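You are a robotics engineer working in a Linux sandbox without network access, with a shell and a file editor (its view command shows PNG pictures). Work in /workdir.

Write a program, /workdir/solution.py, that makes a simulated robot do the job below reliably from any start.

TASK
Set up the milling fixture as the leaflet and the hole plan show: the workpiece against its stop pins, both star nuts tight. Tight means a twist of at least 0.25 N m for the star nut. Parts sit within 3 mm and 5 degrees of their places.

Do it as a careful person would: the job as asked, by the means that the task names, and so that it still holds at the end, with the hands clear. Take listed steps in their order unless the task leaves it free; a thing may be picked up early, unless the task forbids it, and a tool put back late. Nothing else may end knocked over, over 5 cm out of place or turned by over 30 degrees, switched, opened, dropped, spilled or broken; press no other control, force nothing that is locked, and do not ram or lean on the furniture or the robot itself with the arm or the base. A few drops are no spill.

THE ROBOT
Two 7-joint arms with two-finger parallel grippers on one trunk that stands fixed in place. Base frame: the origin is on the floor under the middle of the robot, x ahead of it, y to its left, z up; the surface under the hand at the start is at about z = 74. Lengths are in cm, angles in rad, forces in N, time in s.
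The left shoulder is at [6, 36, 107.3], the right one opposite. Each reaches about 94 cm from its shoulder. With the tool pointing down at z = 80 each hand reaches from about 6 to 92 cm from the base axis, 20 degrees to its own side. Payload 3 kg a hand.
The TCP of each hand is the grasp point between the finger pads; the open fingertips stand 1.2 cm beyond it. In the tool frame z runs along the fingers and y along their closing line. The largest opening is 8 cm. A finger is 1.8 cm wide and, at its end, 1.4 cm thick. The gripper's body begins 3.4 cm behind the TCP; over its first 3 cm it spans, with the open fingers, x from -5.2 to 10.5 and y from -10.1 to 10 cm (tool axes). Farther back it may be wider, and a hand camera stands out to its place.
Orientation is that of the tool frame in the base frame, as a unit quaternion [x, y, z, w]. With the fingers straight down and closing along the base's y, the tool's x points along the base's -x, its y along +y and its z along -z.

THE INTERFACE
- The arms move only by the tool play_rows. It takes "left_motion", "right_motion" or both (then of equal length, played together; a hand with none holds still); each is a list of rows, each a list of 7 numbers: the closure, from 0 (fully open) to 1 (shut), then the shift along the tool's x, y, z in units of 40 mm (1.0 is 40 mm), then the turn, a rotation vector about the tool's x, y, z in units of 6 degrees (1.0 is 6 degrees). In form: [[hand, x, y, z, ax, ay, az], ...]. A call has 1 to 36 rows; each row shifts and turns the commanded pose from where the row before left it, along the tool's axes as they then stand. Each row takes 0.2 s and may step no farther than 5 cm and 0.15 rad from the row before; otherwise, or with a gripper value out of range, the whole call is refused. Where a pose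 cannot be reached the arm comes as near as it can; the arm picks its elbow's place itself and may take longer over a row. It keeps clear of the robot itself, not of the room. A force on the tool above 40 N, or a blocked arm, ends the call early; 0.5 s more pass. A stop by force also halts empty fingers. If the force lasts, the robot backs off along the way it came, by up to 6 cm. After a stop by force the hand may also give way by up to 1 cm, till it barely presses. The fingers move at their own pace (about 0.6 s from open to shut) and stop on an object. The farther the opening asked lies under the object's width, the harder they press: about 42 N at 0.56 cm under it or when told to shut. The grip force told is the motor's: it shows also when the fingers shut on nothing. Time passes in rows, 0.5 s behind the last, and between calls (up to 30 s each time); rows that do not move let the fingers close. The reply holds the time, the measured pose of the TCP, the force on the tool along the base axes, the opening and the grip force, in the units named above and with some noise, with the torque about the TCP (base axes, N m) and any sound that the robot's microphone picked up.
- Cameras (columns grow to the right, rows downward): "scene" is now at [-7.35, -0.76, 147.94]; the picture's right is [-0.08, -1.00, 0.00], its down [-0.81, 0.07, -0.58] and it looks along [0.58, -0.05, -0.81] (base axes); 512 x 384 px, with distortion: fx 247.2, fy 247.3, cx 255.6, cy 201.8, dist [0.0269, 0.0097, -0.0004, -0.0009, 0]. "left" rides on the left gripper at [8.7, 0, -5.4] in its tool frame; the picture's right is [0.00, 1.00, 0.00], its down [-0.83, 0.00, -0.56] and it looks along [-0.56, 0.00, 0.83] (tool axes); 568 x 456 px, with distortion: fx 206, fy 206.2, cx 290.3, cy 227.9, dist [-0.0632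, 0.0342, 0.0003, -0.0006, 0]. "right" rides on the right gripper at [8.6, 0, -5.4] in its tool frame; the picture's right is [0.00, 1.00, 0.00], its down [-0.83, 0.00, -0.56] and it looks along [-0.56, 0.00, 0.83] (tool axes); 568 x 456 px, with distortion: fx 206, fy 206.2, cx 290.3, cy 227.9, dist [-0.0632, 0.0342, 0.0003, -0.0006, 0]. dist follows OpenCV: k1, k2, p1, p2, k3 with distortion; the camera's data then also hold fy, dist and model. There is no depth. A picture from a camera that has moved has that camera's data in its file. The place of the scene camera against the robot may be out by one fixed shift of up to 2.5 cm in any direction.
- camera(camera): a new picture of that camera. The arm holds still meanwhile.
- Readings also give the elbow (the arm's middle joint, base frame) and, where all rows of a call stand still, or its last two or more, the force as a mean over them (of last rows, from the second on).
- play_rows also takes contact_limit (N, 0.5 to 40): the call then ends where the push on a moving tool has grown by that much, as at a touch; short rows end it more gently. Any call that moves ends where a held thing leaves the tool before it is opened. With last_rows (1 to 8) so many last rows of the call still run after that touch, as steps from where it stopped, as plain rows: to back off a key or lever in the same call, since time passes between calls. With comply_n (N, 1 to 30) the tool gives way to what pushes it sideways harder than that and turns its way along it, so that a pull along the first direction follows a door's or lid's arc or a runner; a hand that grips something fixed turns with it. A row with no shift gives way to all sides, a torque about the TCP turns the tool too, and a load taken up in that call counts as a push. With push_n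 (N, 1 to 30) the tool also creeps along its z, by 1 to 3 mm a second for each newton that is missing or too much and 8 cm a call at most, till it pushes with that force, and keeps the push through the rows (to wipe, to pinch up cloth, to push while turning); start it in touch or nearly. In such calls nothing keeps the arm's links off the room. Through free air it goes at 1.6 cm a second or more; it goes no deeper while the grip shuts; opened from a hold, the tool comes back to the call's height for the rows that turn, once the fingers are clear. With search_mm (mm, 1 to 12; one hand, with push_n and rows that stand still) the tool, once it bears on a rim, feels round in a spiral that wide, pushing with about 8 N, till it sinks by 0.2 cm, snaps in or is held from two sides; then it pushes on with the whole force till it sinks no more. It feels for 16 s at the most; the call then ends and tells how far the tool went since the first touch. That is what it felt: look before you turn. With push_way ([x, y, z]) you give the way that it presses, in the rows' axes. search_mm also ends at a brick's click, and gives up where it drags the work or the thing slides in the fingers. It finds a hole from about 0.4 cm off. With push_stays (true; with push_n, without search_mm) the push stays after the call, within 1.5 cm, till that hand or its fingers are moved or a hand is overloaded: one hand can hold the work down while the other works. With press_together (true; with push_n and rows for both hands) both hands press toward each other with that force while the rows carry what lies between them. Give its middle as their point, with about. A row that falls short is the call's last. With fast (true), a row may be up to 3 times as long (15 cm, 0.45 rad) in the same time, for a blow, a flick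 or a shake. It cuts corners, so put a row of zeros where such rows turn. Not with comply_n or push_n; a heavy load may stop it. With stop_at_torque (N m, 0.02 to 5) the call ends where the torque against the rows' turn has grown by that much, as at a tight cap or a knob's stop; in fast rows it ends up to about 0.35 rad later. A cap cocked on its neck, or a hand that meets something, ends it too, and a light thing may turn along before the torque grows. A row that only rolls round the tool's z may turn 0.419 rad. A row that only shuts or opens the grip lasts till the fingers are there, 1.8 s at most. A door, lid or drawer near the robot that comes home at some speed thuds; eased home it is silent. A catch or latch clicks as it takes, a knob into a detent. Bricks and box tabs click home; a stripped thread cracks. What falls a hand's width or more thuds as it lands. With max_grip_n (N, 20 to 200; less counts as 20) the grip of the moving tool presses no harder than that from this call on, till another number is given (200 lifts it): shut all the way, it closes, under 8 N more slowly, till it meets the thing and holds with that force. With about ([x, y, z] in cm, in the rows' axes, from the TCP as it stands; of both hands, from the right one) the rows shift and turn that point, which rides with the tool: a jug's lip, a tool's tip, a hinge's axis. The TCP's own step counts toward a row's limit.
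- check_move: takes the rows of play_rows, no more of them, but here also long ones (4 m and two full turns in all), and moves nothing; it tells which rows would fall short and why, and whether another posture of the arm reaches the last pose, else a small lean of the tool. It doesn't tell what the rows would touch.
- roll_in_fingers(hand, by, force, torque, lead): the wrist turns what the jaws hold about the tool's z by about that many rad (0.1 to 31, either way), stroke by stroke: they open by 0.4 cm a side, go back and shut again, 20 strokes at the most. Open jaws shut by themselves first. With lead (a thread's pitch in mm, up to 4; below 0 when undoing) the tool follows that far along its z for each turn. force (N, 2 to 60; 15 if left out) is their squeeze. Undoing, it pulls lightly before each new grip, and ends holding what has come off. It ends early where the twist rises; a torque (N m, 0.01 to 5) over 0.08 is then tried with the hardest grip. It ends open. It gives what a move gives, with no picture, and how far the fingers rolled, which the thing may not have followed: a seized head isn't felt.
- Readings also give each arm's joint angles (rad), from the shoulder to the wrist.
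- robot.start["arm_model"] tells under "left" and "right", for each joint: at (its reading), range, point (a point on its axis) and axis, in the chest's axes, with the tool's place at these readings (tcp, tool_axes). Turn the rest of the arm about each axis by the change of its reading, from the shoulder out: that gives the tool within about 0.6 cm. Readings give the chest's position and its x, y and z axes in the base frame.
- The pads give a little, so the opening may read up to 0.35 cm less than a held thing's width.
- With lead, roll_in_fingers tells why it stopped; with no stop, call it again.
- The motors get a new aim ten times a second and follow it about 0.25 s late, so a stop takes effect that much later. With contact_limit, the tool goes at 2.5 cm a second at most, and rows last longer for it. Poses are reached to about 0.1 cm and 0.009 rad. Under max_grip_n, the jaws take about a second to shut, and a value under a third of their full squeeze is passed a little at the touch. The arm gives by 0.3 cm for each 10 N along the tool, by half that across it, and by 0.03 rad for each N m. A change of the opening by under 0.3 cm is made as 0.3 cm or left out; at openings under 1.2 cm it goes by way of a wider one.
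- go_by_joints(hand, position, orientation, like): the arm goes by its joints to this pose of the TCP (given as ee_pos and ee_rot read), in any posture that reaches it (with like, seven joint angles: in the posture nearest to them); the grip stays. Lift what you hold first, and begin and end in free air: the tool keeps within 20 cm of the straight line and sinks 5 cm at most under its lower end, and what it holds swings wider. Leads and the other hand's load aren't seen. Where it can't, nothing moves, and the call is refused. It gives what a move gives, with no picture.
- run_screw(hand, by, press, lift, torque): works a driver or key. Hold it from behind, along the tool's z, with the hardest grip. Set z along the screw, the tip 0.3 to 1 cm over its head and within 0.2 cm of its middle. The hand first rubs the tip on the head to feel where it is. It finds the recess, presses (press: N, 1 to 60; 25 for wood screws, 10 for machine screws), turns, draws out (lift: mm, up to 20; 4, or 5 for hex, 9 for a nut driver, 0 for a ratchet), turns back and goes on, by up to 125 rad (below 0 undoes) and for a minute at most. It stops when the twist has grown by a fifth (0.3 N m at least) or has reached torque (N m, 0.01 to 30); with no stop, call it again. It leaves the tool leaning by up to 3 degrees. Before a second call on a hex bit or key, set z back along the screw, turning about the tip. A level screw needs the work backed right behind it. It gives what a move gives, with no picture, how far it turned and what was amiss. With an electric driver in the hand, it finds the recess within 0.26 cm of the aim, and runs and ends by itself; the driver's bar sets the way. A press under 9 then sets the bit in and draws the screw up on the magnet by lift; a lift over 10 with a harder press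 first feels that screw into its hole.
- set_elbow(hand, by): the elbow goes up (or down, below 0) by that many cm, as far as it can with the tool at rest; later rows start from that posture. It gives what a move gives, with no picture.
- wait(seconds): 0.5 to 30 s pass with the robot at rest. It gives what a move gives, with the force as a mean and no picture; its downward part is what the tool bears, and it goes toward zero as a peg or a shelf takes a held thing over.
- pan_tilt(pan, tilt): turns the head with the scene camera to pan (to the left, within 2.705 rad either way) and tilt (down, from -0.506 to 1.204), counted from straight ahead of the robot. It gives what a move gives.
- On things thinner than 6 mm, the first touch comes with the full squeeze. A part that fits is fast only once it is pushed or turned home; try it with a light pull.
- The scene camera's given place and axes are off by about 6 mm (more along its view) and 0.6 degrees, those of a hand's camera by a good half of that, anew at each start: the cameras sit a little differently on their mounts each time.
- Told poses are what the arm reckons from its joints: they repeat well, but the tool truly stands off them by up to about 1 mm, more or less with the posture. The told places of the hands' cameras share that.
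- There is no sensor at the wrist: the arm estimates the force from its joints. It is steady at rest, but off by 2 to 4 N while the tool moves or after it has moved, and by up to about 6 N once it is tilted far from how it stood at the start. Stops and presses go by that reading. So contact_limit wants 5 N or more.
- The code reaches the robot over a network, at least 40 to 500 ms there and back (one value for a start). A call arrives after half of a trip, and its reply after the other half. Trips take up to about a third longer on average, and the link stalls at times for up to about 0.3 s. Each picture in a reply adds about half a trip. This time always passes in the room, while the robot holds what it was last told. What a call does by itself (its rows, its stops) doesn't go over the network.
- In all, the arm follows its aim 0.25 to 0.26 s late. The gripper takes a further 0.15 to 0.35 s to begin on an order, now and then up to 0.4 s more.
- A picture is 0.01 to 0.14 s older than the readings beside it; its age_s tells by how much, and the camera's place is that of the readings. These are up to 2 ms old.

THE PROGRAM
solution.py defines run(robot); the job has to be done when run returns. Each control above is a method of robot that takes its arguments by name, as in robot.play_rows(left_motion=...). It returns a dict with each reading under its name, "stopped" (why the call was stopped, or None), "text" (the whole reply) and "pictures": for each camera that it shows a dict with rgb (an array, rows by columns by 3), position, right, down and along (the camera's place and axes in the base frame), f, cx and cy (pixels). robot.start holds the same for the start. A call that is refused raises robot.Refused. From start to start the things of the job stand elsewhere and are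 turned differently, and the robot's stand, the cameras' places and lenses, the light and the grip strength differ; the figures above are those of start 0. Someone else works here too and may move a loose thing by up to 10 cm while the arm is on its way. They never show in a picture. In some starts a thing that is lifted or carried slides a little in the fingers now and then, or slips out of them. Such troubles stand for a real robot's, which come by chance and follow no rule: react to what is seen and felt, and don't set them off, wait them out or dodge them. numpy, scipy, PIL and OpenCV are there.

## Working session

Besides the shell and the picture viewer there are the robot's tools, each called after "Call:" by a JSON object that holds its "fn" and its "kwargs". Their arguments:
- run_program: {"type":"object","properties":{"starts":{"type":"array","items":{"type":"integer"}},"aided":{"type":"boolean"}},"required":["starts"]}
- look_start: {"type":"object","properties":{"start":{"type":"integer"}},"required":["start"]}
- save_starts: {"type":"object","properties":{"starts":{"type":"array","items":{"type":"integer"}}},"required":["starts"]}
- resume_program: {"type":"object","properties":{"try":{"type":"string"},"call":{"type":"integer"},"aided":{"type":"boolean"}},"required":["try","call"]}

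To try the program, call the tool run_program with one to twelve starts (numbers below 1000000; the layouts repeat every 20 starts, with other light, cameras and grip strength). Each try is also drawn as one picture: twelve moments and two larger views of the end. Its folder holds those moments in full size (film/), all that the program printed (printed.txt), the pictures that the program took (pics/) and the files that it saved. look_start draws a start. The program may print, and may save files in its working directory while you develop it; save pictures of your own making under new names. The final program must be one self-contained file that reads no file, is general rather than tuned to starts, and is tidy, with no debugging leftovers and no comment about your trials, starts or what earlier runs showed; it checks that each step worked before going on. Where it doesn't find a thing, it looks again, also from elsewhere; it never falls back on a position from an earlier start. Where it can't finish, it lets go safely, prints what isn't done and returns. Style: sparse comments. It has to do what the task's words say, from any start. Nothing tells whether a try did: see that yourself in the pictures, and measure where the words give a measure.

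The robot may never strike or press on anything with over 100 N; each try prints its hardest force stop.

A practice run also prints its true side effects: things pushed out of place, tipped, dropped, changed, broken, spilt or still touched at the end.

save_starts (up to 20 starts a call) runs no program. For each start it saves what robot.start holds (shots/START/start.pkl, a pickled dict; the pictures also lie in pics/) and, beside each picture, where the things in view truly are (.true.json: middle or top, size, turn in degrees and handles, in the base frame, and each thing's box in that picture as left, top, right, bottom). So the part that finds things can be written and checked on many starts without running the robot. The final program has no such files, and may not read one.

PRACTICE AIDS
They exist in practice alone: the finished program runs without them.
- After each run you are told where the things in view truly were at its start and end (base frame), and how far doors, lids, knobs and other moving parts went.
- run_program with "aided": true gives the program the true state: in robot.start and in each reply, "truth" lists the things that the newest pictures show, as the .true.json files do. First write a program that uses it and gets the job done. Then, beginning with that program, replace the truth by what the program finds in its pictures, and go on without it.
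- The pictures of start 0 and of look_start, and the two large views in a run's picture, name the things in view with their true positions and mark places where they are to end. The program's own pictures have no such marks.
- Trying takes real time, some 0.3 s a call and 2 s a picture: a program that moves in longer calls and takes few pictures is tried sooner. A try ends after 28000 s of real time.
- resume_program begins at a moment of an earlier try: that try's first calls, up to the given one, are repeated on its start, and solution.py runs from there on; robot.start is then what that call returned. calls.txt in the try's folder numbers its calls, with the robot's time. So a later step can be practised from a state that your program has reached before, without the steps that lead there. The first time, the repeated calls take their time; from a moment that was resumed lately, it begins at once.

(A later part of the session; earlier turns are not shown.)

```bash
cd /workdir && cat src/f_plan.py && cat src/e_arm.py
```

```text
ROOMY = 0.15
FINGERS, BODY = slice(3), slice(3, None)
PLACE, PASS, SHIFT = range(3)


def hand_blocks(gap):
    """Low and high corners of the gripper's blocks in the tool frame, for its half with y above zero."""
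    w = gap / 2
    return np.array([
        [(-0.9, w, -0.6), (0.9, w + 1.5, TIP)],
        [(-1.0, w, -1.4), (1.0, w + 2.1, -0.6)],
        [(-1.1, w, -3.4), (1.1, w + 2.7, -1.4)],
        [(-1.8, 0, -10), (1.8, 10.1, -3.4)],
        [(-5.2, 0, -10), (0, 1.9, -4.3)],
        [(0, 0, -10), (10.5, 2.5, -4.7)],
        [(-5.5, 0, -25), (5.5, 5.5, -8.5)]])


def hand_points(gap, blocks=slice(None)):
    cube = np.array(list(itertools.product(np.linspace(0, 1, 5), repeat=3)))
    half = np.vstack([low + cube * (high - low) for low, high in hand_blocks(gap)[blocks]])
    return np.vstack([half, half * [1, -1, 1]])


def clearance(p, R, gap, points, table):
    """Distance from the gripper to the nearest point; what the fingertips stay above does not count for them."""
    points = points[norm(points - p - 4 * UP) < 17]
    q = (points - p) @ R
    q[:, 1] = np.abs(q[:, 1])
    nearest = 3.0
    for i, (low, high) in enumerate(hand_blocks(gap)):
        bottom = p[2] + (corners(low, high) @ (R[2] * [1, np.sign(-R[2, 1]), 1])).min()
        near = q[points[:, 2] > bottom - 0.08] if i == 0 else q
        distances = norm(np.maximum(np.maximum(low - near, near - high), 0))
        nearest = min(nearest, distances.min(initial=3.0), bottom - table + (3.0 if i == 0 and bottom > table + 0.04 else 0))
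    return nearest


class Grip:
    """A way to hold a shape: its pose in the tool frame, the width between the pads, a cost and what it is good for."""

    def __init__(self, shape, p, R, width, cost, use=PLACE):
        self.held = Part(shape, np.zeros(3), np.eye(3)).within(np.array(p, float), R)
        self.width, self.cost, self.use = width, cost, use


def upright_grips(shape):
    low = max(shape.grip_low + (0.17 if shape is WASHER else 0.25), shape.grip_high - 1.7) + 0.1 * (shape is WORK)
    heights = [(low, 0.0)] + [(low + 0.7, 0.1)] * (shape.grip_high - low > 1.6)
    leans = (0.0, 0.25, -0.2, 0.45, 0.62) if shape in PINS else (0.0, 0.2, -0.15, 0.38)
    sides = [(0.0, shape.width, 0.0)] + [(math.pi, shape.width, 0.0)] * (shape is CLAMP) + [(shape.flat, 2 * shape.radius, 0.5)] * (shape is NUT)
    return [Grip(shape, (0, 0, z + TIP * math.cos(lean) + 0.9 * abs(math.sin(lean))), tool_frame(yaw, lean), width, cost + more + abs(lean))
            for yaw, width, more in sides for z, cost in heights for lean in leans]


def fallen_grips(shape):
    """Grips on a part that has fallen over: by the stem to pass it on, by the head or the ends just to shift it."""
    if shape not in PINS + (NUT,):
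        return []
    stem, side = np.ptp(shape.prisms[0][0][:, 1]), rz(shape.flat)
    grips = [Grip(shape, (0, 0, shape.grip_low - 0.25 - TIP), np.eye(3), stem, 0.0, PASS)]
    for way, lean, deep in itertools.product((-1, 1), (0.0, 0.3, -0.27), (min(shape.radius - 0.2, 0.8), 0.35)):
        R, x, cost = ry(way * (LYING + lean)) @ DOWN, way * (TIP - deep), abs(lean) - 0.5 * deep
        z = shape.grip_low - 0.3 - (corners((-0.9, 0, -0.5), (0.9, 0, TIP)) @ R[2]).max()
        grips.append(Grip(shape, side @ (x, 0, z), side @ R, stem, cost + 0.1 * (way > 0), PASS))
        if shape in PINS:
            grips += [Grip(shape, (x, 0, shape.centre[2] + TIP * math.sin(lean)), R, shape.width, cost, SHIFT)]
            ends = ry(way * LYING) @ DOWN @ rz(math.pi / 2)
            grips += [Grip(shape, ends @ (aside, 0, deep - TIP) + UP * shape.height / 2, ends, shape.height, cost + 0.2 + abs(aside), SHIFT)
                      for aside in (0.0, -0.45, 0.45) if not lean]
    return grips


def presses(part):
    """Poses of the part in the frame of a shut hand whose fingertips rest on it."""
    top = np.array([*part.centre[:2], part.cloud[:, 2].max()])
    return [part.within(top + rz(yaw) @ [0.8 * np.sign(lean), 0, TIP * math.cos(lean) + 0.9 * abs(math.sin(lean))], tool_frame(yaw, lean))
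            for yaw in np.arange(0, 2 * math.pi, math.pi / 8) for lean in (0.2, 0.4, -0.25)]


def tool_for(part, held):
    """The tool's pose that has a held part where this part is."""
    R = part.R @ held.R.T
    return part.p - R @ held.p, R


def spins(part, period):
    """The part in all turns about its own axis that come to the same."""
    R = part.R if period else rz(math.atan2(part.R[1, 2], part.R[0, 2]) if part.tilt > 0.03 else 0.0) @ ry(part.tilt)
    period = period or math.pi / 12
    return [Part(part.shape, part.p, R @ rz(a), part.floor) for a in np.arange(0, 2 * math.pi - 0.01, period)]


def best_pose(arm, parts, held, width, points, table):
    """Of these turns of a part, the one where the hand has most room: its merit, the part and the room."""
    best = (-1.0, None, 0.0)
    points = points[norm(points - parts[0].centre) < 22]
    for part in parts:
        p, R = tool_for(part, held)
        if R[2, 2] > -0.8 or abs(R[2, 1]) > 0.3:
            continue
        slack = min(arm.slack(p, R), arm.slack(p + 3 * UP, R))
        if slack > 0:
            room = clearance(p, R, width + 0.7, points, table)
            strain = 0.4 * max(0.5 - slack, 0) + 0.008 * max(5 - arm.sign * p[1], 0) + 0.02 * norm(rotvec(arm.R.T @ R)) + 0.5 * abs(R[2, 1])
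            merit = (min(room, 0.9) + 0.05 * room) * (1 - strain)
            best = max(best, (merit, part, room), key=lambda q: q[0])
    return best


def meeting(giver, taker, grip, place):
    """The giver's pose, and the turn of its part, for passing the part at this place with both hands leaning alike."""
    options = []
    for part in spins(giver.held, giver.held.shape.period):
        p, R = tool_for(part, grip.held)
        fingers, body = (clearance(p, R, grip.width + 1.6, hand_points(giver.held_width, blocks), -100.0) for blocks in (FINGERS, BODY))
        lean = math.acos(np.clip(R[2, 2], -1, 1)) / 2
        pointing = np.array([0, -giver.sign * math.sin(lean), -math.cos(lean)])
        for twist in np.arange(0, 2 * math.pi, math.pi / 12):
            frame = rot(swing(-UP, pointing)) @ tool_frame(twist)
            origin = place - frame @ part.centre
            slack = min(giver.slack(origin, frame), taker.slack(origin + frame @ p, frame @ R), 0.5)
            facing = (frame @ R)[:, 2] @ (pointing * [1, -1, 1])
            options.append((min(body, 2.0) + 2 * min(fingers, 0.2) + 3 * slack + 10 * facing, origin, frame, part))
    return max(options, key=lambda q: q[0])[1:]


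FOLDED = 22.0  # least distance from shoulder to wrist at which the elbow stays up
SIGHT = ry(-0.98)  # tool axes, turned so that z runs from the camera to the fingers


class Link:
    """The robot with its latest readings."""

    def __init__(self, robot):
        self.robot, self.last = robot, robot.start

    def call(self, name, **arguments):
        try:
            self.last = getattr(self.robot, name)(**arguments)
        except self.robot.Refused as refusal:
            raise Trouble(f"{name} was refused: {refusal}") from None
        return self.last


class Arm:
    """One arm: its readings, its commanded pose, its moves and what it holds."""

    def __init__(self, link, side):
        self.link, self.side = link, side
        self.sign = 1 if side == "left" else -1
        model = link.robot.start["arm_model"][side]
        self.shoulder = np.array(link.last["chest position"]) + model["point"][0]
        self.roll_range = model["range"][6]
        self.mount, self.bias, self.wood = np.zeros(6), np.zeros(3), np.zeros(3)
        self.closure, self.parked = 0.0, False
        self.held = self.held_width = self.held_look = None
        self.resync()

    def read(self, name):
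        return self.link.last[f"{self.side}_{name}"]

    @property
    def p(self):
        return self.read("ee_pos") + self.bias

    @property
    def R(self):
        return Rotation.from_quat(self.read("ee_rot")).as_matrix()

    def resync(self):
        self.aim_p, self.aim_R = self.p, self.R

    def posture(self, p, R):
        """Shoulder to wrist distance, wrist bend and wrist roll of the elbow-up posture."""
        z = R[:, 2]
        out = p - 20.7 * z - self.shoulder
        n = ahead = unit(np.cross(np.cross(z, out * [1, 1, 0]), z))
        for _ in range(4):
            wrist = out - 8.8 * n
            d = norm(wrist)
            e = wrist / d
            drop = math.acos(np.clip((d * d + 39.28 ** 2 - 32.66 ** 2) / (2 * d * 39.28), -1, 1)) + 0.21
            fore = e * math.cos(drop) - unit(UP - e * e[2]) * math.sin(drop)
            n = unit(fore - z * (fore @ z) + ahead * max(0.3 - fore @ ahead, 0))
        roll = self.sign * math.atan2(-n @ R[:, 1], -n @ R[:, 0])
        middle = sum(self.roll_range) / 2
        return d, math.atan2(fore @ n, fore @ z), middle + wrap(roll - middle)

    def slack(self, p, R):
        """How comfortably a pose is reached; below zero it is not."""
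        d, bend, roll = self.posture(p, R)
        across = min(self.sign * p[1] + 34, norm((p - self.shoulder * [1, -1, 1])[:2]) - 27) / 10
        return min((70.3 - d) / 10, (d - FOLDED) / 4, across, bend + 0.35, roll - self.roll_range[0] - 0.2, self.roll_range[1] - roll - 0.2)

    def nearest(self, p, R):
        """The place, drawn towards the shoulder until it is in easy reach."""
        p = np.array(p, float)
        for _ in range(40):
            if self.posture(p, R)[0] > 67:
                p += unit((self.shoulder - p) * [1, 1, 0])
        return p

    def eased(self, p, R):
        """The orientation, leaned as far as it takes to keep the wrist off the shoulder."""
        axis = unit(np.cross(UP, p - self.shoulder))
        for _ in range(6):
            lack = FOLDED - 0.1 - self.posture(p, R)[0]
            if lack < 0.02:
                break
            R = rot(axis * lack / 20) @ R
        return R

    def path(self, stops, step=4.0, start=None):
        """Poses on the straight ways through these stops, turning the way round that the wrist allows."""
        poses, p0, R0, roll = [], self.aim_p if start is None else start, self.aim_R, self.read("joint angles")[6]
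        for p1, R1 in stops:
            tip = swing(R0[:, 2], R1[:, 2])
            twist = heading(R0.T @ rot(tip).T @ R1)

            def leg(turn, n):
                return [(p0 + (p1 - p0) * s, rot(tip * s) @ R0 @ rz(turn * s)) for s in np.arange(1, n + 1) / n]

            rolls = np.unwrap([self.posture(*pose)[2] for pose in [(p0, R0)] + leg(twist, 5)])
            roll += rolls[-1] - rolls[0]
            laps = round((sum(self.roll_range) / 2 - roll) / (2 * math.pi)) if abs(twist) > 0.25 else 0
            twist, roll = twist - self.sign * laps * 2 * math.pi, roll + laps * 2 * math.pi
            if norm(p1 - p0) > 0.005 or math.hypot(twist, norm(tip)) > 0.0005:
                poses += leg(twist, math.ceil(max(norm(p1 - p0) / step, math.hypot(twist, norm(tip)) / 0.135)))
                p0, R0 = poses[-1]
        return [(p, self.eased(p, R)) for p, R in poses]

    def in_rows(self, poses):
        """These poses with more put between them wherever a row would be too long."""
        steps, p0, R0 = [], self.aim_p, self.aim_R
        for p1, R1 in poses:
            turn = rotvec(R0.T @ R1)
            n = max(math.ceil(max(norm(p1 - p0) / 4.5, norm(turn) / 0.14)), 1)
            steps += [(p0 + (p1 - p0) * s, R0 @ rot(turn * s)) for s in np.arange(1, n + 1) / n]
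            p0, R0 = p1, R1
        return steps

    def play(self, poses, **options):
        """Runs the commanded pose through these poses; False if the move was stopped or fell short."""
        self.parked, poses = False, self.in_rows(poses)
        for i in range(0, len(poses), 36):
            rows, start = [], self.aim_p
            for p, R in poses[i:i + 36]:
                shift, turn = (p - self.aim_p) @ self.aim_R / 4, rotvec(self.aim_R.T @ R) / math.radians(6)
                rows.append([float(v) for v in (self.closure, *shift, *turn)])
                self.aim_p, self.aim_R = p, R
            reply = self.link.call("play_rows", **{self.side + "_motion": rows}, **options)
            short = any("out of reach" in key for key in reply)
            if short or set(options) - {"contact_limit"}:
                self.resync()
            elif reply["stopped"]:
                way = unit(self.aim_p - start)
                self.aim_p = self.aim_p + way * ((self.p - self.aim_p) @ way)
                if norm(self.aim_p - self.p) > 0.25 or norm(rotvec(self.aim_R.T @ self.R)) > 0.02:
                    self.resync()
            elif not options:
                self.aim_p = self.aim_p + 0.3 * (self.p - self.aim_p)
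                self.aim_R = self.aim_R @ rot(0.3 * rotvec(self.aim_R.T @ self.R))
            self.check_hold()
            if short or reply["stopped"]:
                return False
        return True

    def check_hold(self):
        if self.held and self.read("width") < 0.5 * self.held_width:
            name, self.held = self.held.shape.name, None
            raise Trouble(f"the {name} slipped out")

    def follow(self, poses):
        if not self.play(poses) and norm(self.p - poses[-1][0]) > 1.0:
            raise Stuck(f"the {self.side} arm did not get through")

    def move(self, *stops):
        self.follow(self.path(stops))

    def twisted(self, limit):
        angles = self.read("joint angles")
        return abs(angles[2]) > limit or abs(angles[4]) > 2.0

    def swing_to(self, p):
        """Goes by the joints to the plain elbow-up posture at this place; False if there is no way."""
        like = [-self.sign * math.atan2(*(p - self.shoulder)[1::-1]), -0.3, 0.0, 2.6, 0.0, 0.8, self.posture(p, DOWN)[2]]
        try:
            self.link.call("go_by_joints", hand=self.side, position=(p - self.bias).tolist(), orientation=[0.0, 1.0, 0.0, 0.0], like=like)
        except Trouble:
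            return False
        self.resync()
        self.check_hold()
        return True

    def shift(self, by):
        self.move((self.aim_p + by, self.aim_R))

    def feel(self, p, R=None, limit=7.0, step=0.4):
        """A slow move that ends at a touch; True if it touched."""
        return not self.play(self.path([(p, self.aim_R if R is None else R)], step), contact_limit=limit)

    def approach(self, p, R, spare=0.1):
        """A slow move through air that should be free but for its last bit; one touch may be a false alarm."""
        for _ in range(2):
            if not self.feel(p, R) or norm(self.p - p) < spare:
                return
        raise Trouble("the hand met something on its way")

    def trim(self, p, tolerance=0.05):
        """Works off the joints' friction error in free air."""
        for _ in range(3):
            error = p - self.p
            if not tolerance < norm(error * [1, 1, 0.5]) < 0.6 or self.feel(self.aim_p + 0.7 * error):
                return

    def stay(self, rows=1, **options):
        return self.play([(self.aim_p, self.aim_R)] * rows, **options)

    def set_gap(self, width):
        self.closure = float(np.clip(1 - width / 8, 0, 1))

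    def open_to(self, width):
        self.held = None
        self.set_gap(width)
        self.stay()

    def look(self):
        picture = self.link.robot.camera(camera=self.side)["pictures"][self.side]
        view = View({**picture, "position": picture["position"] + self.bias}, self.mount)
        view.wood = self.wood
        view.mask_hand(self.p, self.R, self.read("width"))
        return view

    def shut_on(self, part, width):
        """Grips a part and notes how it sits and looks in the fingers."""
        self.open_to(0.0)
        if abs(self.read("width") - width) > 0.45:
            raise Trouble(f"the fingers missed the {part.shape.name}")
        held = part.within(self.p, self.R)
        across = held.R[:, 1] * np.sign(held.R[1, 1]) if part.shape in (CLAMP, WORK) else unit(SIDE - held.R[:, 2] * held.R[1, 2])
        square = rot(swing(across, SIDE)) if across[1] > 0.95 else np.eye(3)
        held = held.moved(turn=square)
        self.held, self.held_width = held.moved(-SIDE * (held.cloud[:, 1].min() + held.cloud[:, 1].max()) / 2), self.read("width")
        self.held_look = self.seen_held(self.look(), self.held)

    def seen_held(self, view, guess):
        seen = guess.out_of(self.p, self.R).fit([view], GRIPPED, self.R @ SIGHT)
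        result = seen.within(self.p, self.R)
        result.sharp = seen.sharp
        return result

    def follow_slide(self, view):
        """Corrects the held part's place if it has slid in the fingers; True if it has."""
        before = self.held_look
        still = before.out_of(self.p, self.R).judge([view])[0]
        now = max((self.seen_held(view, before.moved(SIGHT[:, 0] * s)) for s in (0.0, -0.3, 0.3, -0.6, 0.6, 0.9)), key=lambda q: q.sharp)
        slide, turn = (now.centre - before.centre) * [1, 0, 1], rotvec(now.R @ before.R.T)[1]
        if now.sharp < max(0.7 * before.sharp, 1.3 * still) or abs(slide @ SIGHT[:, 0]) < 0.1:
            return False
        self.held, self.held_look = self.held.moved(slide, ry(turn)), now
        return True
```

```bash
cd /workdir && cat src/d_bench.py && cat src/c_search.py && cat dev/trace.py dev/drop2.py && cat dev/ed.py
```

```text
class Bench:
    """What is known of the table: the plate, the pin stand, the boards behind and the parts."""

    def __init__(self, middle, yaw):
        self.middle, self.R = middle, rz(yaw)
        self.table = middle[2] - PLATE_THICK
        self.low, self.high = np.array([middle[0] - 30, -80.0]), np.array([middle[0] + 32, 68.0])
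        self.blocks = [(middle, self.R, PLATE_HALF)]
        self.top, self.walls = np.ones(lattice(self.low, self.high, CELL).shape[:2], bool), np.zeros((0, 3))
        self.loose, self.placed, self.plate_checked = [], [], False

    def hole(self, name, height=0.0):
        return self.middle + self.R @ GRID["ABCDE".index(name[0]) * 9 + int(name[1]) - 1] + UP * height

    def over(self, P, block, margin=0.0):
        top, R, half = block
        return (np.abs((P[..., :2] - top[:2]) @ R[:2, :2]) < half + margin).all(-1)

    def support(self, P, inset=0.2):
        return np.max([np.where(self.over(P, block, -inset), block[0][2], self.table) for block in self.blocks], 0)

    def cells(self, P):
        return tuple(np.clip((P[..., :2] - self.low) / CELL, 0, np.array(self.top.shape) - 1).astype(int).T)

    def obstacles(self, but=None):
        """Points on everything that stands above the table."""
        clouds = [top + lattice(-half, half + 0.01, 0.5).reshape(-1, 3) @ R.T for top, R, half in self.blocks]
        clouds += [self.hole(name, z) + lifted(ring(0.4)[::2], 0.0) for name in STUDS for z in np.arange(0, STUD_TOP + 0.1, 1)]
        return np.vstack(clouds + [part.cloud for part in self.loose + self.placed if part is not but])

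    def skyline(self):
        """A function that gives the height of what stands within 2 cm of each of some points."""
        points, heights = self.obstacles(), np.full(self.top.shape, self.table + 2.6, np.float32)
        np.maximum.at(heights, self.cells(points), points[:, 2])
        heights = cv2.dilate(heights, cv2.getStructuringElement(cv2.MORPH_ELLIPSE, (17, 17)))
        return lambda P: heights[self.cells(P)]

    def drift(self, view):
        """Where this picture shows the plate, against where it is taken to be."""
        k, uv = hole_centres(view, self.middle, self.R, 0.3)
        holes, shift = self.middle + GRID[k] @ self.R.T, np.zeros(3)
        if len(k) > 3:
            shift = least_squares(lambda d: np.r_[(view.project(holes + d) - uv).ravel(), d * [2, 2, 6]], shift, loss="cauchy", f_scale=0.7).x
        if (len(k) < 3 or norm(shift) > 0.22) and not self.plate_checked:
            raise Trouble("the plate's holes are not seen in their places")
        return shift

    def follow_plate(self, views):
        """Takes the plate, and what is set up on it, to where these pictures show it."""
        def holes(x):
            return [hole_centres(view, np.r_[x[:2], z], rz(x[2]), 0.3) for view in views]

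        def count(x):
            return sum(len(k) for k, _ in holes(x))

        def misfit(x, found):
            return np.concatenate([(view.project(np.r_[x[:2], z] + GRID[k] @ rz(x[2]).T) - uv).ravel() for view, (k, uv) in zip(views, found)])

        z, old = self.middle[2], np.r_[self.middle[:2], heading(self.R)]
        grids = filter(None, (find_grid(view, z, 18) for view in views))
        x = max([old] + [np.r_[middle[:2], old[2] + wrap(yaw - old[2], math.pi)] for middle, yaw in grids], key=count)
        for _ in range(2 * (count(x) > 12)):
            x = least_squares(misfit, x, args=(holes(x),), loss="cauchy", f_scale=0.7).x
        if norm((x - old) * [1, 1, 12]) > 0.13:
            middle, R = np.r_[x[:2], z], rz(x[2])
            self.placed = [part.within(self.middle, self.R).out_of(middle, R) for part in self.placed]
            self.middle, self.R, self.blocks[0] = middle, R, (middle, R, PLATE_HALF)
        self.plate_checked = True

    def map_room(self, views):
        """Finds the table's free top, the pin stand and what stands behind."""
        overhead, spots = Overhead(views, self.low, self.high), lattice(self.low, self.high, CELL, self.table)
        (wood, weights), white = overhead.layer(self.table, "wood"), overhead.layer(self.table, "silver")[0][..., 0]
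        blue = overhead.layer(self.table + STAND_THICK, "blue")[0][..., 0] > 0.5
        self.blocks = self.blocks[:1]
        for patch in patches(blue & (spots[..., 0] < self.middle[0] + 12)):
            middle, size, angle = cv2.minAreaRect(spots[patch][:, :2].astype(np.float32))
            if 4 < min(size) < 14 and 10 < max(size) < 30:
                self.blocks.append((np.array([*middle, self.table + STAND_THICK]), rz(math.radians(angle)), np.array(size) / 2))
                break
        other = ~patches((wood[..., 0] > 0.35) | np.any([self.over(spots, block, 1.5) for block in self.blocks], 0))[0]
        outside = ndimage.maximum_filter(ndimage.minimum_filter(other, 33), 33)
        self.top = ~ndimage.binary_dilation(outside, iterations=8, mask=other)
        back, walls = spots[:, 0, 0] > self.middle[0] + 5, [np.zeros((0, 3))]
        for j in range(0, spots.shape[1], 3):
            behind = np.flatnonzero(back & ~self.top[:, j] & (weights[:, j] > 0))
            if len(behind) and self.top[behind[0] - 1, j]:
                leaning = white[behind[0]:behind[0] + 12, j].mean() > 0.4
                walls.append(spots[behind[0], j] + np.outer(np.arange(27 if leaning else 33), [0.55 * leaning, 0, 1]))
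        self.walls = np.vstack(walls)

    def settle(self, part, views):
        """Fits a part freely, then as resting on its support if the pictures agree."""
        views = part.shown_in(views)
        if not views:
            return part.moved()
        free = part.moved().fit(views, FREE)
        axis, square = free.R[:, 2], round(free.tilt / LYING) * LYING
        level = swing(axis, UP * math.cos(square) + unit(axis * [1, 1, 0]) * math.sin(square))
        rest = free.moved(turn=rot(level * (norm(level) < 0.2)))
        base = self.support(rest.centre)
        drops = np.array([base, base - SHANK] if base > self.table and part.shape in PINS else [base]) - rest.cloud[:, 2].min()
        drop = drops[np.abs(drops).argmin()]
        if -0.5 < drop < 1.0:
            rest = rest.moved(UP * drop)
            rest.floor, rest.resting = base, True
            if rest.fit(views, FLAT, reach=0.25).score > 0.87 * free.score:
                return rest
        return free

    def possible(self, part):
        """Nothing reaches into its support but a pin's shank in a hole."""
        depth = (self.support(part.cloud, 0.6) - part.cloud[:, 2]).max()
        off_hole = self.over(part.p, self.blocks[0]) and norm(self.middle + GRID @ self.R.T - [*part.p[:2], self.middle[2]]).min() > 0.3
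        return depth < 0.35 or (part.shape in PINS and part.tilt < 0.3 and depth < SHANK + 0.35 and not off_hole and self.support(part.p) > self.table)

    def hidden(self, part, eye):
        """The share of a part that other parts hide from eye."""
        rays = part.core + unit(eye - part.core) * np.arange(0.5, 9, 0.5)[:, None, None]
        hits = [other.shape.contains((rays - other.p) @ other.R).any(0) for other in self.loose + self.placed if other is not part]
        return np.any(hits, 0).mean()

    def track(self, part, views):
        """The part as these fresh views show it, or None if it is no longer there."""
        views = [view for view in views if self.hidden(part, view.p) < 0.25]
        if not views:
            return part
        again = part.moved().fit(views, FLAT) if part.resting else part.moved().fit(part.views[:3] + views, FREE)
        again.resting = part.resting
        if again.judge(views[-1:])[0] > SHARP + 0.12 * (part.shape is WORK) and norm(again.centre - part.centre) < 0.6:
            return again

    def search(self, views, wanted, low, high, levels):
        """Parts of the wanted shapes in a region, at rest in any way on these levels."""
        overhead, found = Overhead(views, np.maximum(low, self.low), np.minimum(high, self.high)), []
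        for shape, count in wanted.items():
            for level, tilt in levels(shape):
                def allowed(xy):
                    taken = any(norm(xy - part.centre[:2]) < 0.7 for part in self.placed if part.shape is shape)
                    return self.top[self.cells(xy)] and not taken and level > self.support(xy) - SHANK - 0.3

                for guess in overhead.candidates(shape, tilt, level, allowed, count + 2):
                    part = self.settle(guess, views)
                    if part.score > FAIR and norm(part.centre - guess.centre) < 1.2 and self.possible(part):
                        found.append(part)
        return found

    def missing(self, shape, wanted):
        return sum(part.shape is shape and part.score > SURE for part in self.loose) < wanted[shape]

    def update(self, views, wanted, low, high, astray=None, known=()):
        """Renews the loose parts in a region; a shape that is astray or missing is also looked for on top of things."""
        def usual(shape):
            return [(self.table, tilt) for tilt in tilts(shape)] + [(self.table + 0.6, STANDING)] * (shape in PINS)

        def raised(shape):
            return [(self.middle[2] + z, tilt) for z in (-1.0, -0.1, 1.2, 3.0, 4.4) for tilt in tilts(shape)]

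        def merge():
            self.loose = []
            for part in sorted(found, key=lambda q: -q.score * q.sharp * q.shape.radius ** 0.4):
                if sum(q.shape is part.shape for q in self.loose) < wanted.get(part.shape, 0) and not any(map(part.overlaps, self.loose + self.placed)):
                    self.loose.append(part)

        found = [part for part in self.loose if len(part.shown_in(views)) < 2 or (part.p[:2] < low + 2).any() or (part.p[:2] > high - 2).any()]
        found += [*known, *self.search(views, wanted, low, high, usual)]
        merge()
        doubtful = {shape: count + 2 for shape, count in wanted.items() if shape is astray or self.missing(shape, wanted)}
        for top, _, half in self.blocks:
            near = np.maximum(low, top[:2] - norm(half)), np.minimum(high, top[:2] + norm(half))
            if (near[1] - near[0] > 4).all():
                found += self.search(views, doubtful, *near, raised)
        merge()

    def free_spots(self, count):
        """Open places on the table, best those between the arms."""
        inland = ndimage.distance_transform_edt(self.top)[::8, ::8] * CELL
        spots = lattice(self.low, self.high, CELL, self.table)[::8, ::8][inland > 4]
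        room = cKDTree(np.vstack([self.obstacles(), self.walls])[:, :2]).query(spots[:, :2])[0]
        merit = np.minimum(room, 6.5) - 0.06 * norm(spots[:, :2] - [42, 0])
        chosen = []
        for spot in spots[np.argsort(-merit)]:
            if len(chosen) < count and all(norm(spot - other) > 5 for other in chosen):
                chosen.append(spot)
        return chosen

    def way_out(self, part, passable):
        """Shifts that lead a part along its support into the open; passable tells where the hand can follow."""
        shifts = np.array(sorted(lattice((-21, -21), (22, 22), 1.5).reshape(-1, 3), key=norm))
        points, places = self.obstacles(part), part.centre + shifts
        points = points[points[:, 2] > part.cloud[:, 2].min() + 0.3]
        gaps = cKDTree(points[:, :2]).query((part.cloud + shifts[:, None])[..., :2])[0].min(1)
        inland = ndimage.distance_transform_edt(self.top)[self.cells(places)] * CELL
        keep = [k for k in np.flatnonzero((gaps >= min(gaps[0], 0.4)) & (inland >= min(inland[0], 3))) if k == 0 or passable(shifts[k])]
        tree = cKDTree(shifts[keep])
        far, before = csgraph.dijkstra(tree.sparse_distance_matrix(tree, 2.2), indices=0, return_predecessors=True)
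        worth = np.minimum(gaps[keep], 3.0) + 0.4 * np.minimum(inland[keep], 12.0) - 0.08 * far - 5 * (far < 2.5)
        k, way = worth.argmax(), []
        while k > 0:
            k, way = before[k], [shifts[keep[k]]] + way
        return way


CELL = 0.25
FAIR, SURE = 0.27, 0.42
SHARP = 0.33
STANDING, LYING, UPENDED = 0.0, math.pi / 2, math.pi


class Overhead:
    """The pictures laid onto level planes of a region: colour shares and edge directions."""

    def __init__(self, views, low, high):
        self.views, self.low, self.high, self.layers = views, np.array(low, float), np.array(high, float), {}

    def layer(self, z, colour):
        key = round(z / 0.3), colour
        if key not in self.layers:
            spots = lattice(self.low, self.high, CELL, key[0] * 0.3)
            total, weights = np.zeros(spots.shape[:2] + (4,), np.float32), np.zeros(spots.shape[:2] + (1,), np.float32)
            for view in self.views:
                near = np.abs(spots[:, 0, 0] - view.p[0]) < 40, np.abs(spots[0, :, 1] - view.p[1]) < 40
                if min(n.sum() for n in near) < 3:
                    continue
                part = np.ix_(*near)
                uv = view.project(spots[part])
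                weight = (view.sees(uv) * unit(view.p - spots[part])[..., 2] ** 4)[..., None]
                gx, gy = np.gradient(np.log(sample(view.rgb, uv)), axis=(0, 1))
                xx, yy, xy = (gx * gx).sum(-1), (gy * gy).sum(-1), (gx * gy).sum(-1)
                edges = np.stack([xx, yy, xy], -1) / (xx + yy + 0.01)[..., None]
                total[part] += weight * np.dstack([view.match(uv, colour), edges])
                weights[part] += weight
            self.layers[key] = total / (weights + 0.02), weights[..., 0]
        return self.layers[key]

    def candidates(self, shape, tilt, floor, allowed, count):
        """The likeliest places of a shape that rests at this tilt on this level."""
        period = shape.period if tilt in (STANDING, UPENDED) else 2 * math.pi
        turns = np.linspace(0, period, max(1, round(period * max(shape.radius, 1.6) / 0.5)), endpoint=False)
        scores, parts = [], []
        for turn in turns:
            part = Part(shape, np.zeros(3), rz(turn) @ ry(tilt) @ rz(shape.flat))
            part.p = -part.centre * [1, 1, 0] + UP * (floor - part.cloud[:, 2].min())
            eye = part.centre + [0.01, 0.02, 300]
            face, colours = part.face(eye)
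            face = face[colours == shape.colour]
            z = np.median(face[:, 2]) if tilt in (STANDING, UPENDED) else part.centre[2]
            points, along, _ = shape.edges((eye - part.p) @ part.R)
            points, along = part.p + points @ part.R.T, along @ part.R.T
            level = (np.abs(points[:, 2] - z) < 0.75) & (np.abs(along[:, 2]) < 0.7)
            nx, ny = unit(along[level, 1::-1] * [1, -1]).T
            layer = self.layer(z, shape.colour)[0]
            edge = sum(correlate(layer[..., i + 1], points[level], w) for i, w in enumerate((nx * nx, ny * ny, 2 * nx * ny)))
            scores.append(edge * correlate(layer[..., 0], face, np.ones(len(face))))
            parts.append(part)
        scores = np.array(scores)
        peaks = np.argwhere((scores == ndimage.maximum_filter(scores, (3, 7, 7), mode="wrap")) & (scores > 0.1))
        peaks = [k for k in sorted(peaks, key=lambda k: -scores[tuple(k)]) if allowed(self.low + k[1:] * CELL)]
        chosen = peaks[:count if tilt in (STANDING, UPENDED) and shape is not CLAMP else 3 * count]
        return [Part(shape, parts[k[0]].p + [*(self.low + k[1:] * CELL), 0], parts[k[0]].R, floor) for k in chosen]


def correlate(layer, points, weights):
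    """Mean of a layer over a weighted pattern of points, for each cell as the pattern's origin."""
    cells = np.round(points[:, :2] / CELL).astype(int)
    half = np.abs(cells).max()
    kernel = np.zeros((2 * half + 1, 2 * half + 1), np.float32)
    np.add.at(kernel, tuple((cells + half).T), weights / len(points))
    return cv2.filter2D(np.ascontiguousarray(layer), -1, kernel, borderType=cv2.BORDER_CONSTANT)


def tilts(shape):
    """The tilts at which a shape can rest."""
    if shape is WORK:
        return (STANDING,)
    leaning = {NUT: (math.radians(45),), PAD: (math.radians(74),)}
    return (STANDING, LYING) + (UPENDED,) * (shape not in (BALL, CLAMP, WASHER)) + leaning.get(shape, ())


import builtins, pickle, traceback, time as _t
PARK = {}; LOG = []; SHOTS = []; JOB = []
def print(*a):
    LOG.append('!! ' + ' '.join(str(x) for x in a)); builtins.print(*a)
def log(*a):
    t = JOB[0].link.last['time'] if JOB else 0
    LOG.append(f'{t:6.1f} ' + ' '.join(fmt(x) for x in a))
def fmt(x):
    if isinstance(x, Part): return f'<{x.shape.name} {fmt(x.p)} t{math.degrees(x.tilt):.0f} h{math.degrees(heading(x.R)):.0f} s{x.score:.2f} e{x.sharp:.2f}{"r" * x.resting}>'
    if isinstance(x, Shape): return x.name
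    if isinstance(x, Arm): return x.side
    if isinstance(x, Grip): return f'grip({fmt(x.held.p)} c{x.cost:.2f} u{x.use})'
    if isinstance(x, View): return f'#{getattr(x, "n", "")}'
    if isinstance(x, np.ndarray):
        if x.shape == (3, 3): return f'R(y{math.degrees(heading(x @ DOWN)):.0f} l{math.degrees(math.acos(np.clip(-x[2, 2], -1, 1))):.0f})'
        return '[' + ' '.join(f'{v:.2f}' for v in x.ravel()[:10]) + ']'
    if isinstance(x, (float, np.floating)): return f'{x:.2f}'
    if isinstance(x, (list, tuple)): return '(' + ' '.join(fmt(v) for v in x) + ')'
    if isinstance(x, dict): return '{' + ' '.join(f'{getattr(k, "name", k)}:{fmt(v)}' for k, v in x.items()) + '}'
    return str(x)
def traced(cls, name, before=False, after=None):
    f = getattr(cls, name)
    def g(self, *a, **k):
        if before: log('>', name, *a)
        r = f(self, *a, **k)
        x = after(self, r, a) if after else None
        if x: log(' ', name, *x)
        return r
    setattr(cls, name, g)
_init = Job.__init__
TRUTH = [None]
class Proxy:
    def __init__(s, r): s.r = r
    def __getattr__(s, n): return getattr(s.r, n)
    def camera(s, **k):
        r = s.r.camera(**k); TRUTH[0] = r.get('truth'); return r
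def __init(self, robot): _init(self, Proxy(robot)); JOB.append(self)
Job.__init__ = __init
_look = Arm.look
def __look(self):
    v = _look(self); v.n = len(SHOTS)
    SHOTS.append(dict(side=self.side, mount=self.mount, bias=self.bias, wood=self.wood, p=self.p, R=self.R, width=self.read('width'), told=v.told_p, time=self.link.last['time'], truth=TRUTH[0]))
    return v
Arm.look = __look
_call = Link.call
NCALL = [0]
def __call(self, name, **k):
    r = _call(self, name, **k); side = k.get('hand') or ('left' if 'left_motion' in k else 'right')
    extra = [f'{a[:70]}:{str(b)[:90]}' for a, b in r.items() if a not in self.robot.start and 'joints allow' not in a and 'mean' not in a and 'stopped in row' not in a and 'stops so far' not in a and a != 'truth']
    if r['stopped'] or extra or name != 'play_rows' or 'push_n' in k:
        log('    ', name, side, {a: b for a, b in k.items() if 'motion' not in a and a != 'hand'}, r[side + '_ee_pos'], r[side + '_wrist_force'], 'w', r[side + '_width'], (r['stopped'] or '')[:60], *extra)
    return r
Link.call = __call
for n in ('install', 'pick', 'hand_over', 'set_down', 'hunt', 'survey', 'run_down', 'drag'): traced(Job, n, True)
traced(Job, 'lower', True, lambda s, r, a: [a[0].held.out_of(a[0].p, a[0].R), a[0].R, 'q', a[0].read('joint angles')])
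traced(Job, 'at_goal', False, lambda s, r, a: [r, a[0], a[0].centre - a[1].centre] if norm(a[0].centre - a[1].centre) < 3 else [])
traced(Job, 'park', False, lambda s, r, a: [a[0], a[0].read('joint angles')] if a[0].read('joint angles') != PARK.get(a[0]) and not PARK.update({a[0]: a[0].read('joint angles')}) and abs(a[0].read('joint angles')[2]) > 0.7 else [])
traced(Arm, 'swing_to', True)
traced(Bench, 'follow_plate', False, lambda s, r, a: [s.middle, heading(s.R)])
traced(Job, 'get_bearings', False, lambda s, r, a: [s.bench.middle] + [[x.mount, x.bias, x.wood] for x in s.arms])
traced(Bench, 'track', False, lambda s, r, a: [a[1], r])
traced(Bench, 'drift', False, lambda s, r, a: [a[0], r])
traced(Bench, 'update', False, lambda s, r, a: [a[0], a[4:5]] + ['\n          ' + fmt(q) for q in s.loose])
traced(Arm, 'shut_on', False, lambda s, r, a: [s.R, s.held_width, s.held, s.held_look])
UPD = []
_upd = Bench.update
def __upd(self, views, wanted, low, high, astray=None, known=()):
    pk = lambda L: [(q.shape.name, q.p, q.R, q.floor, q.score, q.sharp, q.resting) for q in L]
    UPD.append(dict(views=[v.n for v in views], wanted={k.name: n for k, n in wanted.items()}, low=low, high=high, astray=astray and astray.name, loose=pk(self.loose), placed=pk(self.placed), blocks=list(self.blocks), top=np.packbits(self.top), walls=self.walls, middle=self.middle, R=self.R))
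    t = _t.process_time(); _upd(self, views, wanted, low, high, astray, known); UPD[-1].update(after=pk(self.loose), cpu=_t.process_time() - t)
Bench.update = __upd
_seen = Arm.follow_slide
def __seen(self, view):
    h, b = self.held, self.held_look; n = self.seen_held(view, b); r = _seen(self, view)
    log('  slide', view, n.centre - b.centre, math.degrees(rotvec(n.R @ b.R.T)[1]), n.sharp, *(['SLID', self.held.centre - h.centre, math.degrees(rotvec(self.held.R @ h.R.T)[1]), self.held_look.sharp] if self.held is not h else []))
    return r
Arm.follow_slide = __seen
_survey = Job.survey; NS = [0]
def __survey(self, shape):
    NS[0] += 1
    if NS[0] > 5: raise SystemError('too many surveys')
    return _survey(self, shape)
Job.survey = __survey
_work = Job.work
def __work(self):
    try: _work(self)
    except Exception: LOG.append(traceback.format_exc()); raise
Job.work = __work
_run = run
def run(robot):
    try: _run(robot)
    except Exception: LOG.append(traceback.format_exc()); builtins.print(traceback.format_exc()[-600:])
    finally:
        log('END cpu', _t.process_time())
        open('log.txt', 'w').write('\n'.join(LOG))
        b = JOB[0].bench
        pickle.dump(dict(shots=SHOTS, updates=UPD, middle=b and b.middle, yaw=b and heading(b.R)), open('shots.pkl', 'wb'))

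import random as _r
DROP = dict(rows=None, n=0)
_shut = Arm.shut_on
def __shut(self, part, width):
    _shut(self, part, width)
    if not DROP['n']: _r.seed(int(1000 * sum(self.p))); DROP['n'] = 1
    DROP['rows'] = _r.randint(3, 18) if _r.random() < DROP_P and DROP['n'] <= DROP_MAX and part.shape is not WORK else None
Arm.shut_on = __shut
_play = Arm.play
def __play(self, poses, **options):
    if self.held and DROP['rows'] is not None and not options and not JOB[0].other(self).held:
        poses = self.in_rows(poses)
        if len(poses) > DROP['rows'] + 2:
            k, DROP['rows'] = DROP['rows'], None; DROP['n'] += 1
            rows = []
            for i, (p, R) in enumerate(poses[:k + 3]):
                rows.append([1.0 if i < k else 1 - (self.held_width + 0.5) / 8, *((p - self.aim_p) @ self.aim_R / 4), *(rotvec(self.aim_R.T @ R) / math.radians(6))])
                self.aim_p, self.aim_R = p, R
            rows += [[rows[-1][0], 0, 0, 0, 0, 0, 0]] * 3
            self.parked = False
            self.link.call('play_rows', **{self.side + '_motion': [[float(v) for v in r] for r in rows]})
            print('DROP', self.held.shape.name, fmt(self.held.out_of(self.p, self.R).p))
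            self.resync(); name, self.held = self.held.shape.name, None
            raise Trouble(f'the {name} slipped out')
        DROP['rows'] = max(DROP['rows'] - len(poses), 0)
    return _play(self, poses, **options)
Arm.play = __play
DROP_P, DROP_MAX = 0.3, 6
DROP_P, DROP_MAX = 0.35, 7
def sub(path, old, new, count=1):
    s=open(path).read(); assert old in s, (path, old); open(path,'w').write(s.replace(old,new,count))
def between(path, a, b, new):
    s=open(path).read(); i=s.index(a); j=s.index(b,i) if b else len(s); open(path,'w').write(s[:i]+new+s[j:])
A,B,C,S,D,E,F,G=['/workdir/src/'+n+'.py' for n in 'a_geom b_view c_parts c_search d_bench e_arm f_plan g_job'.split()]
```

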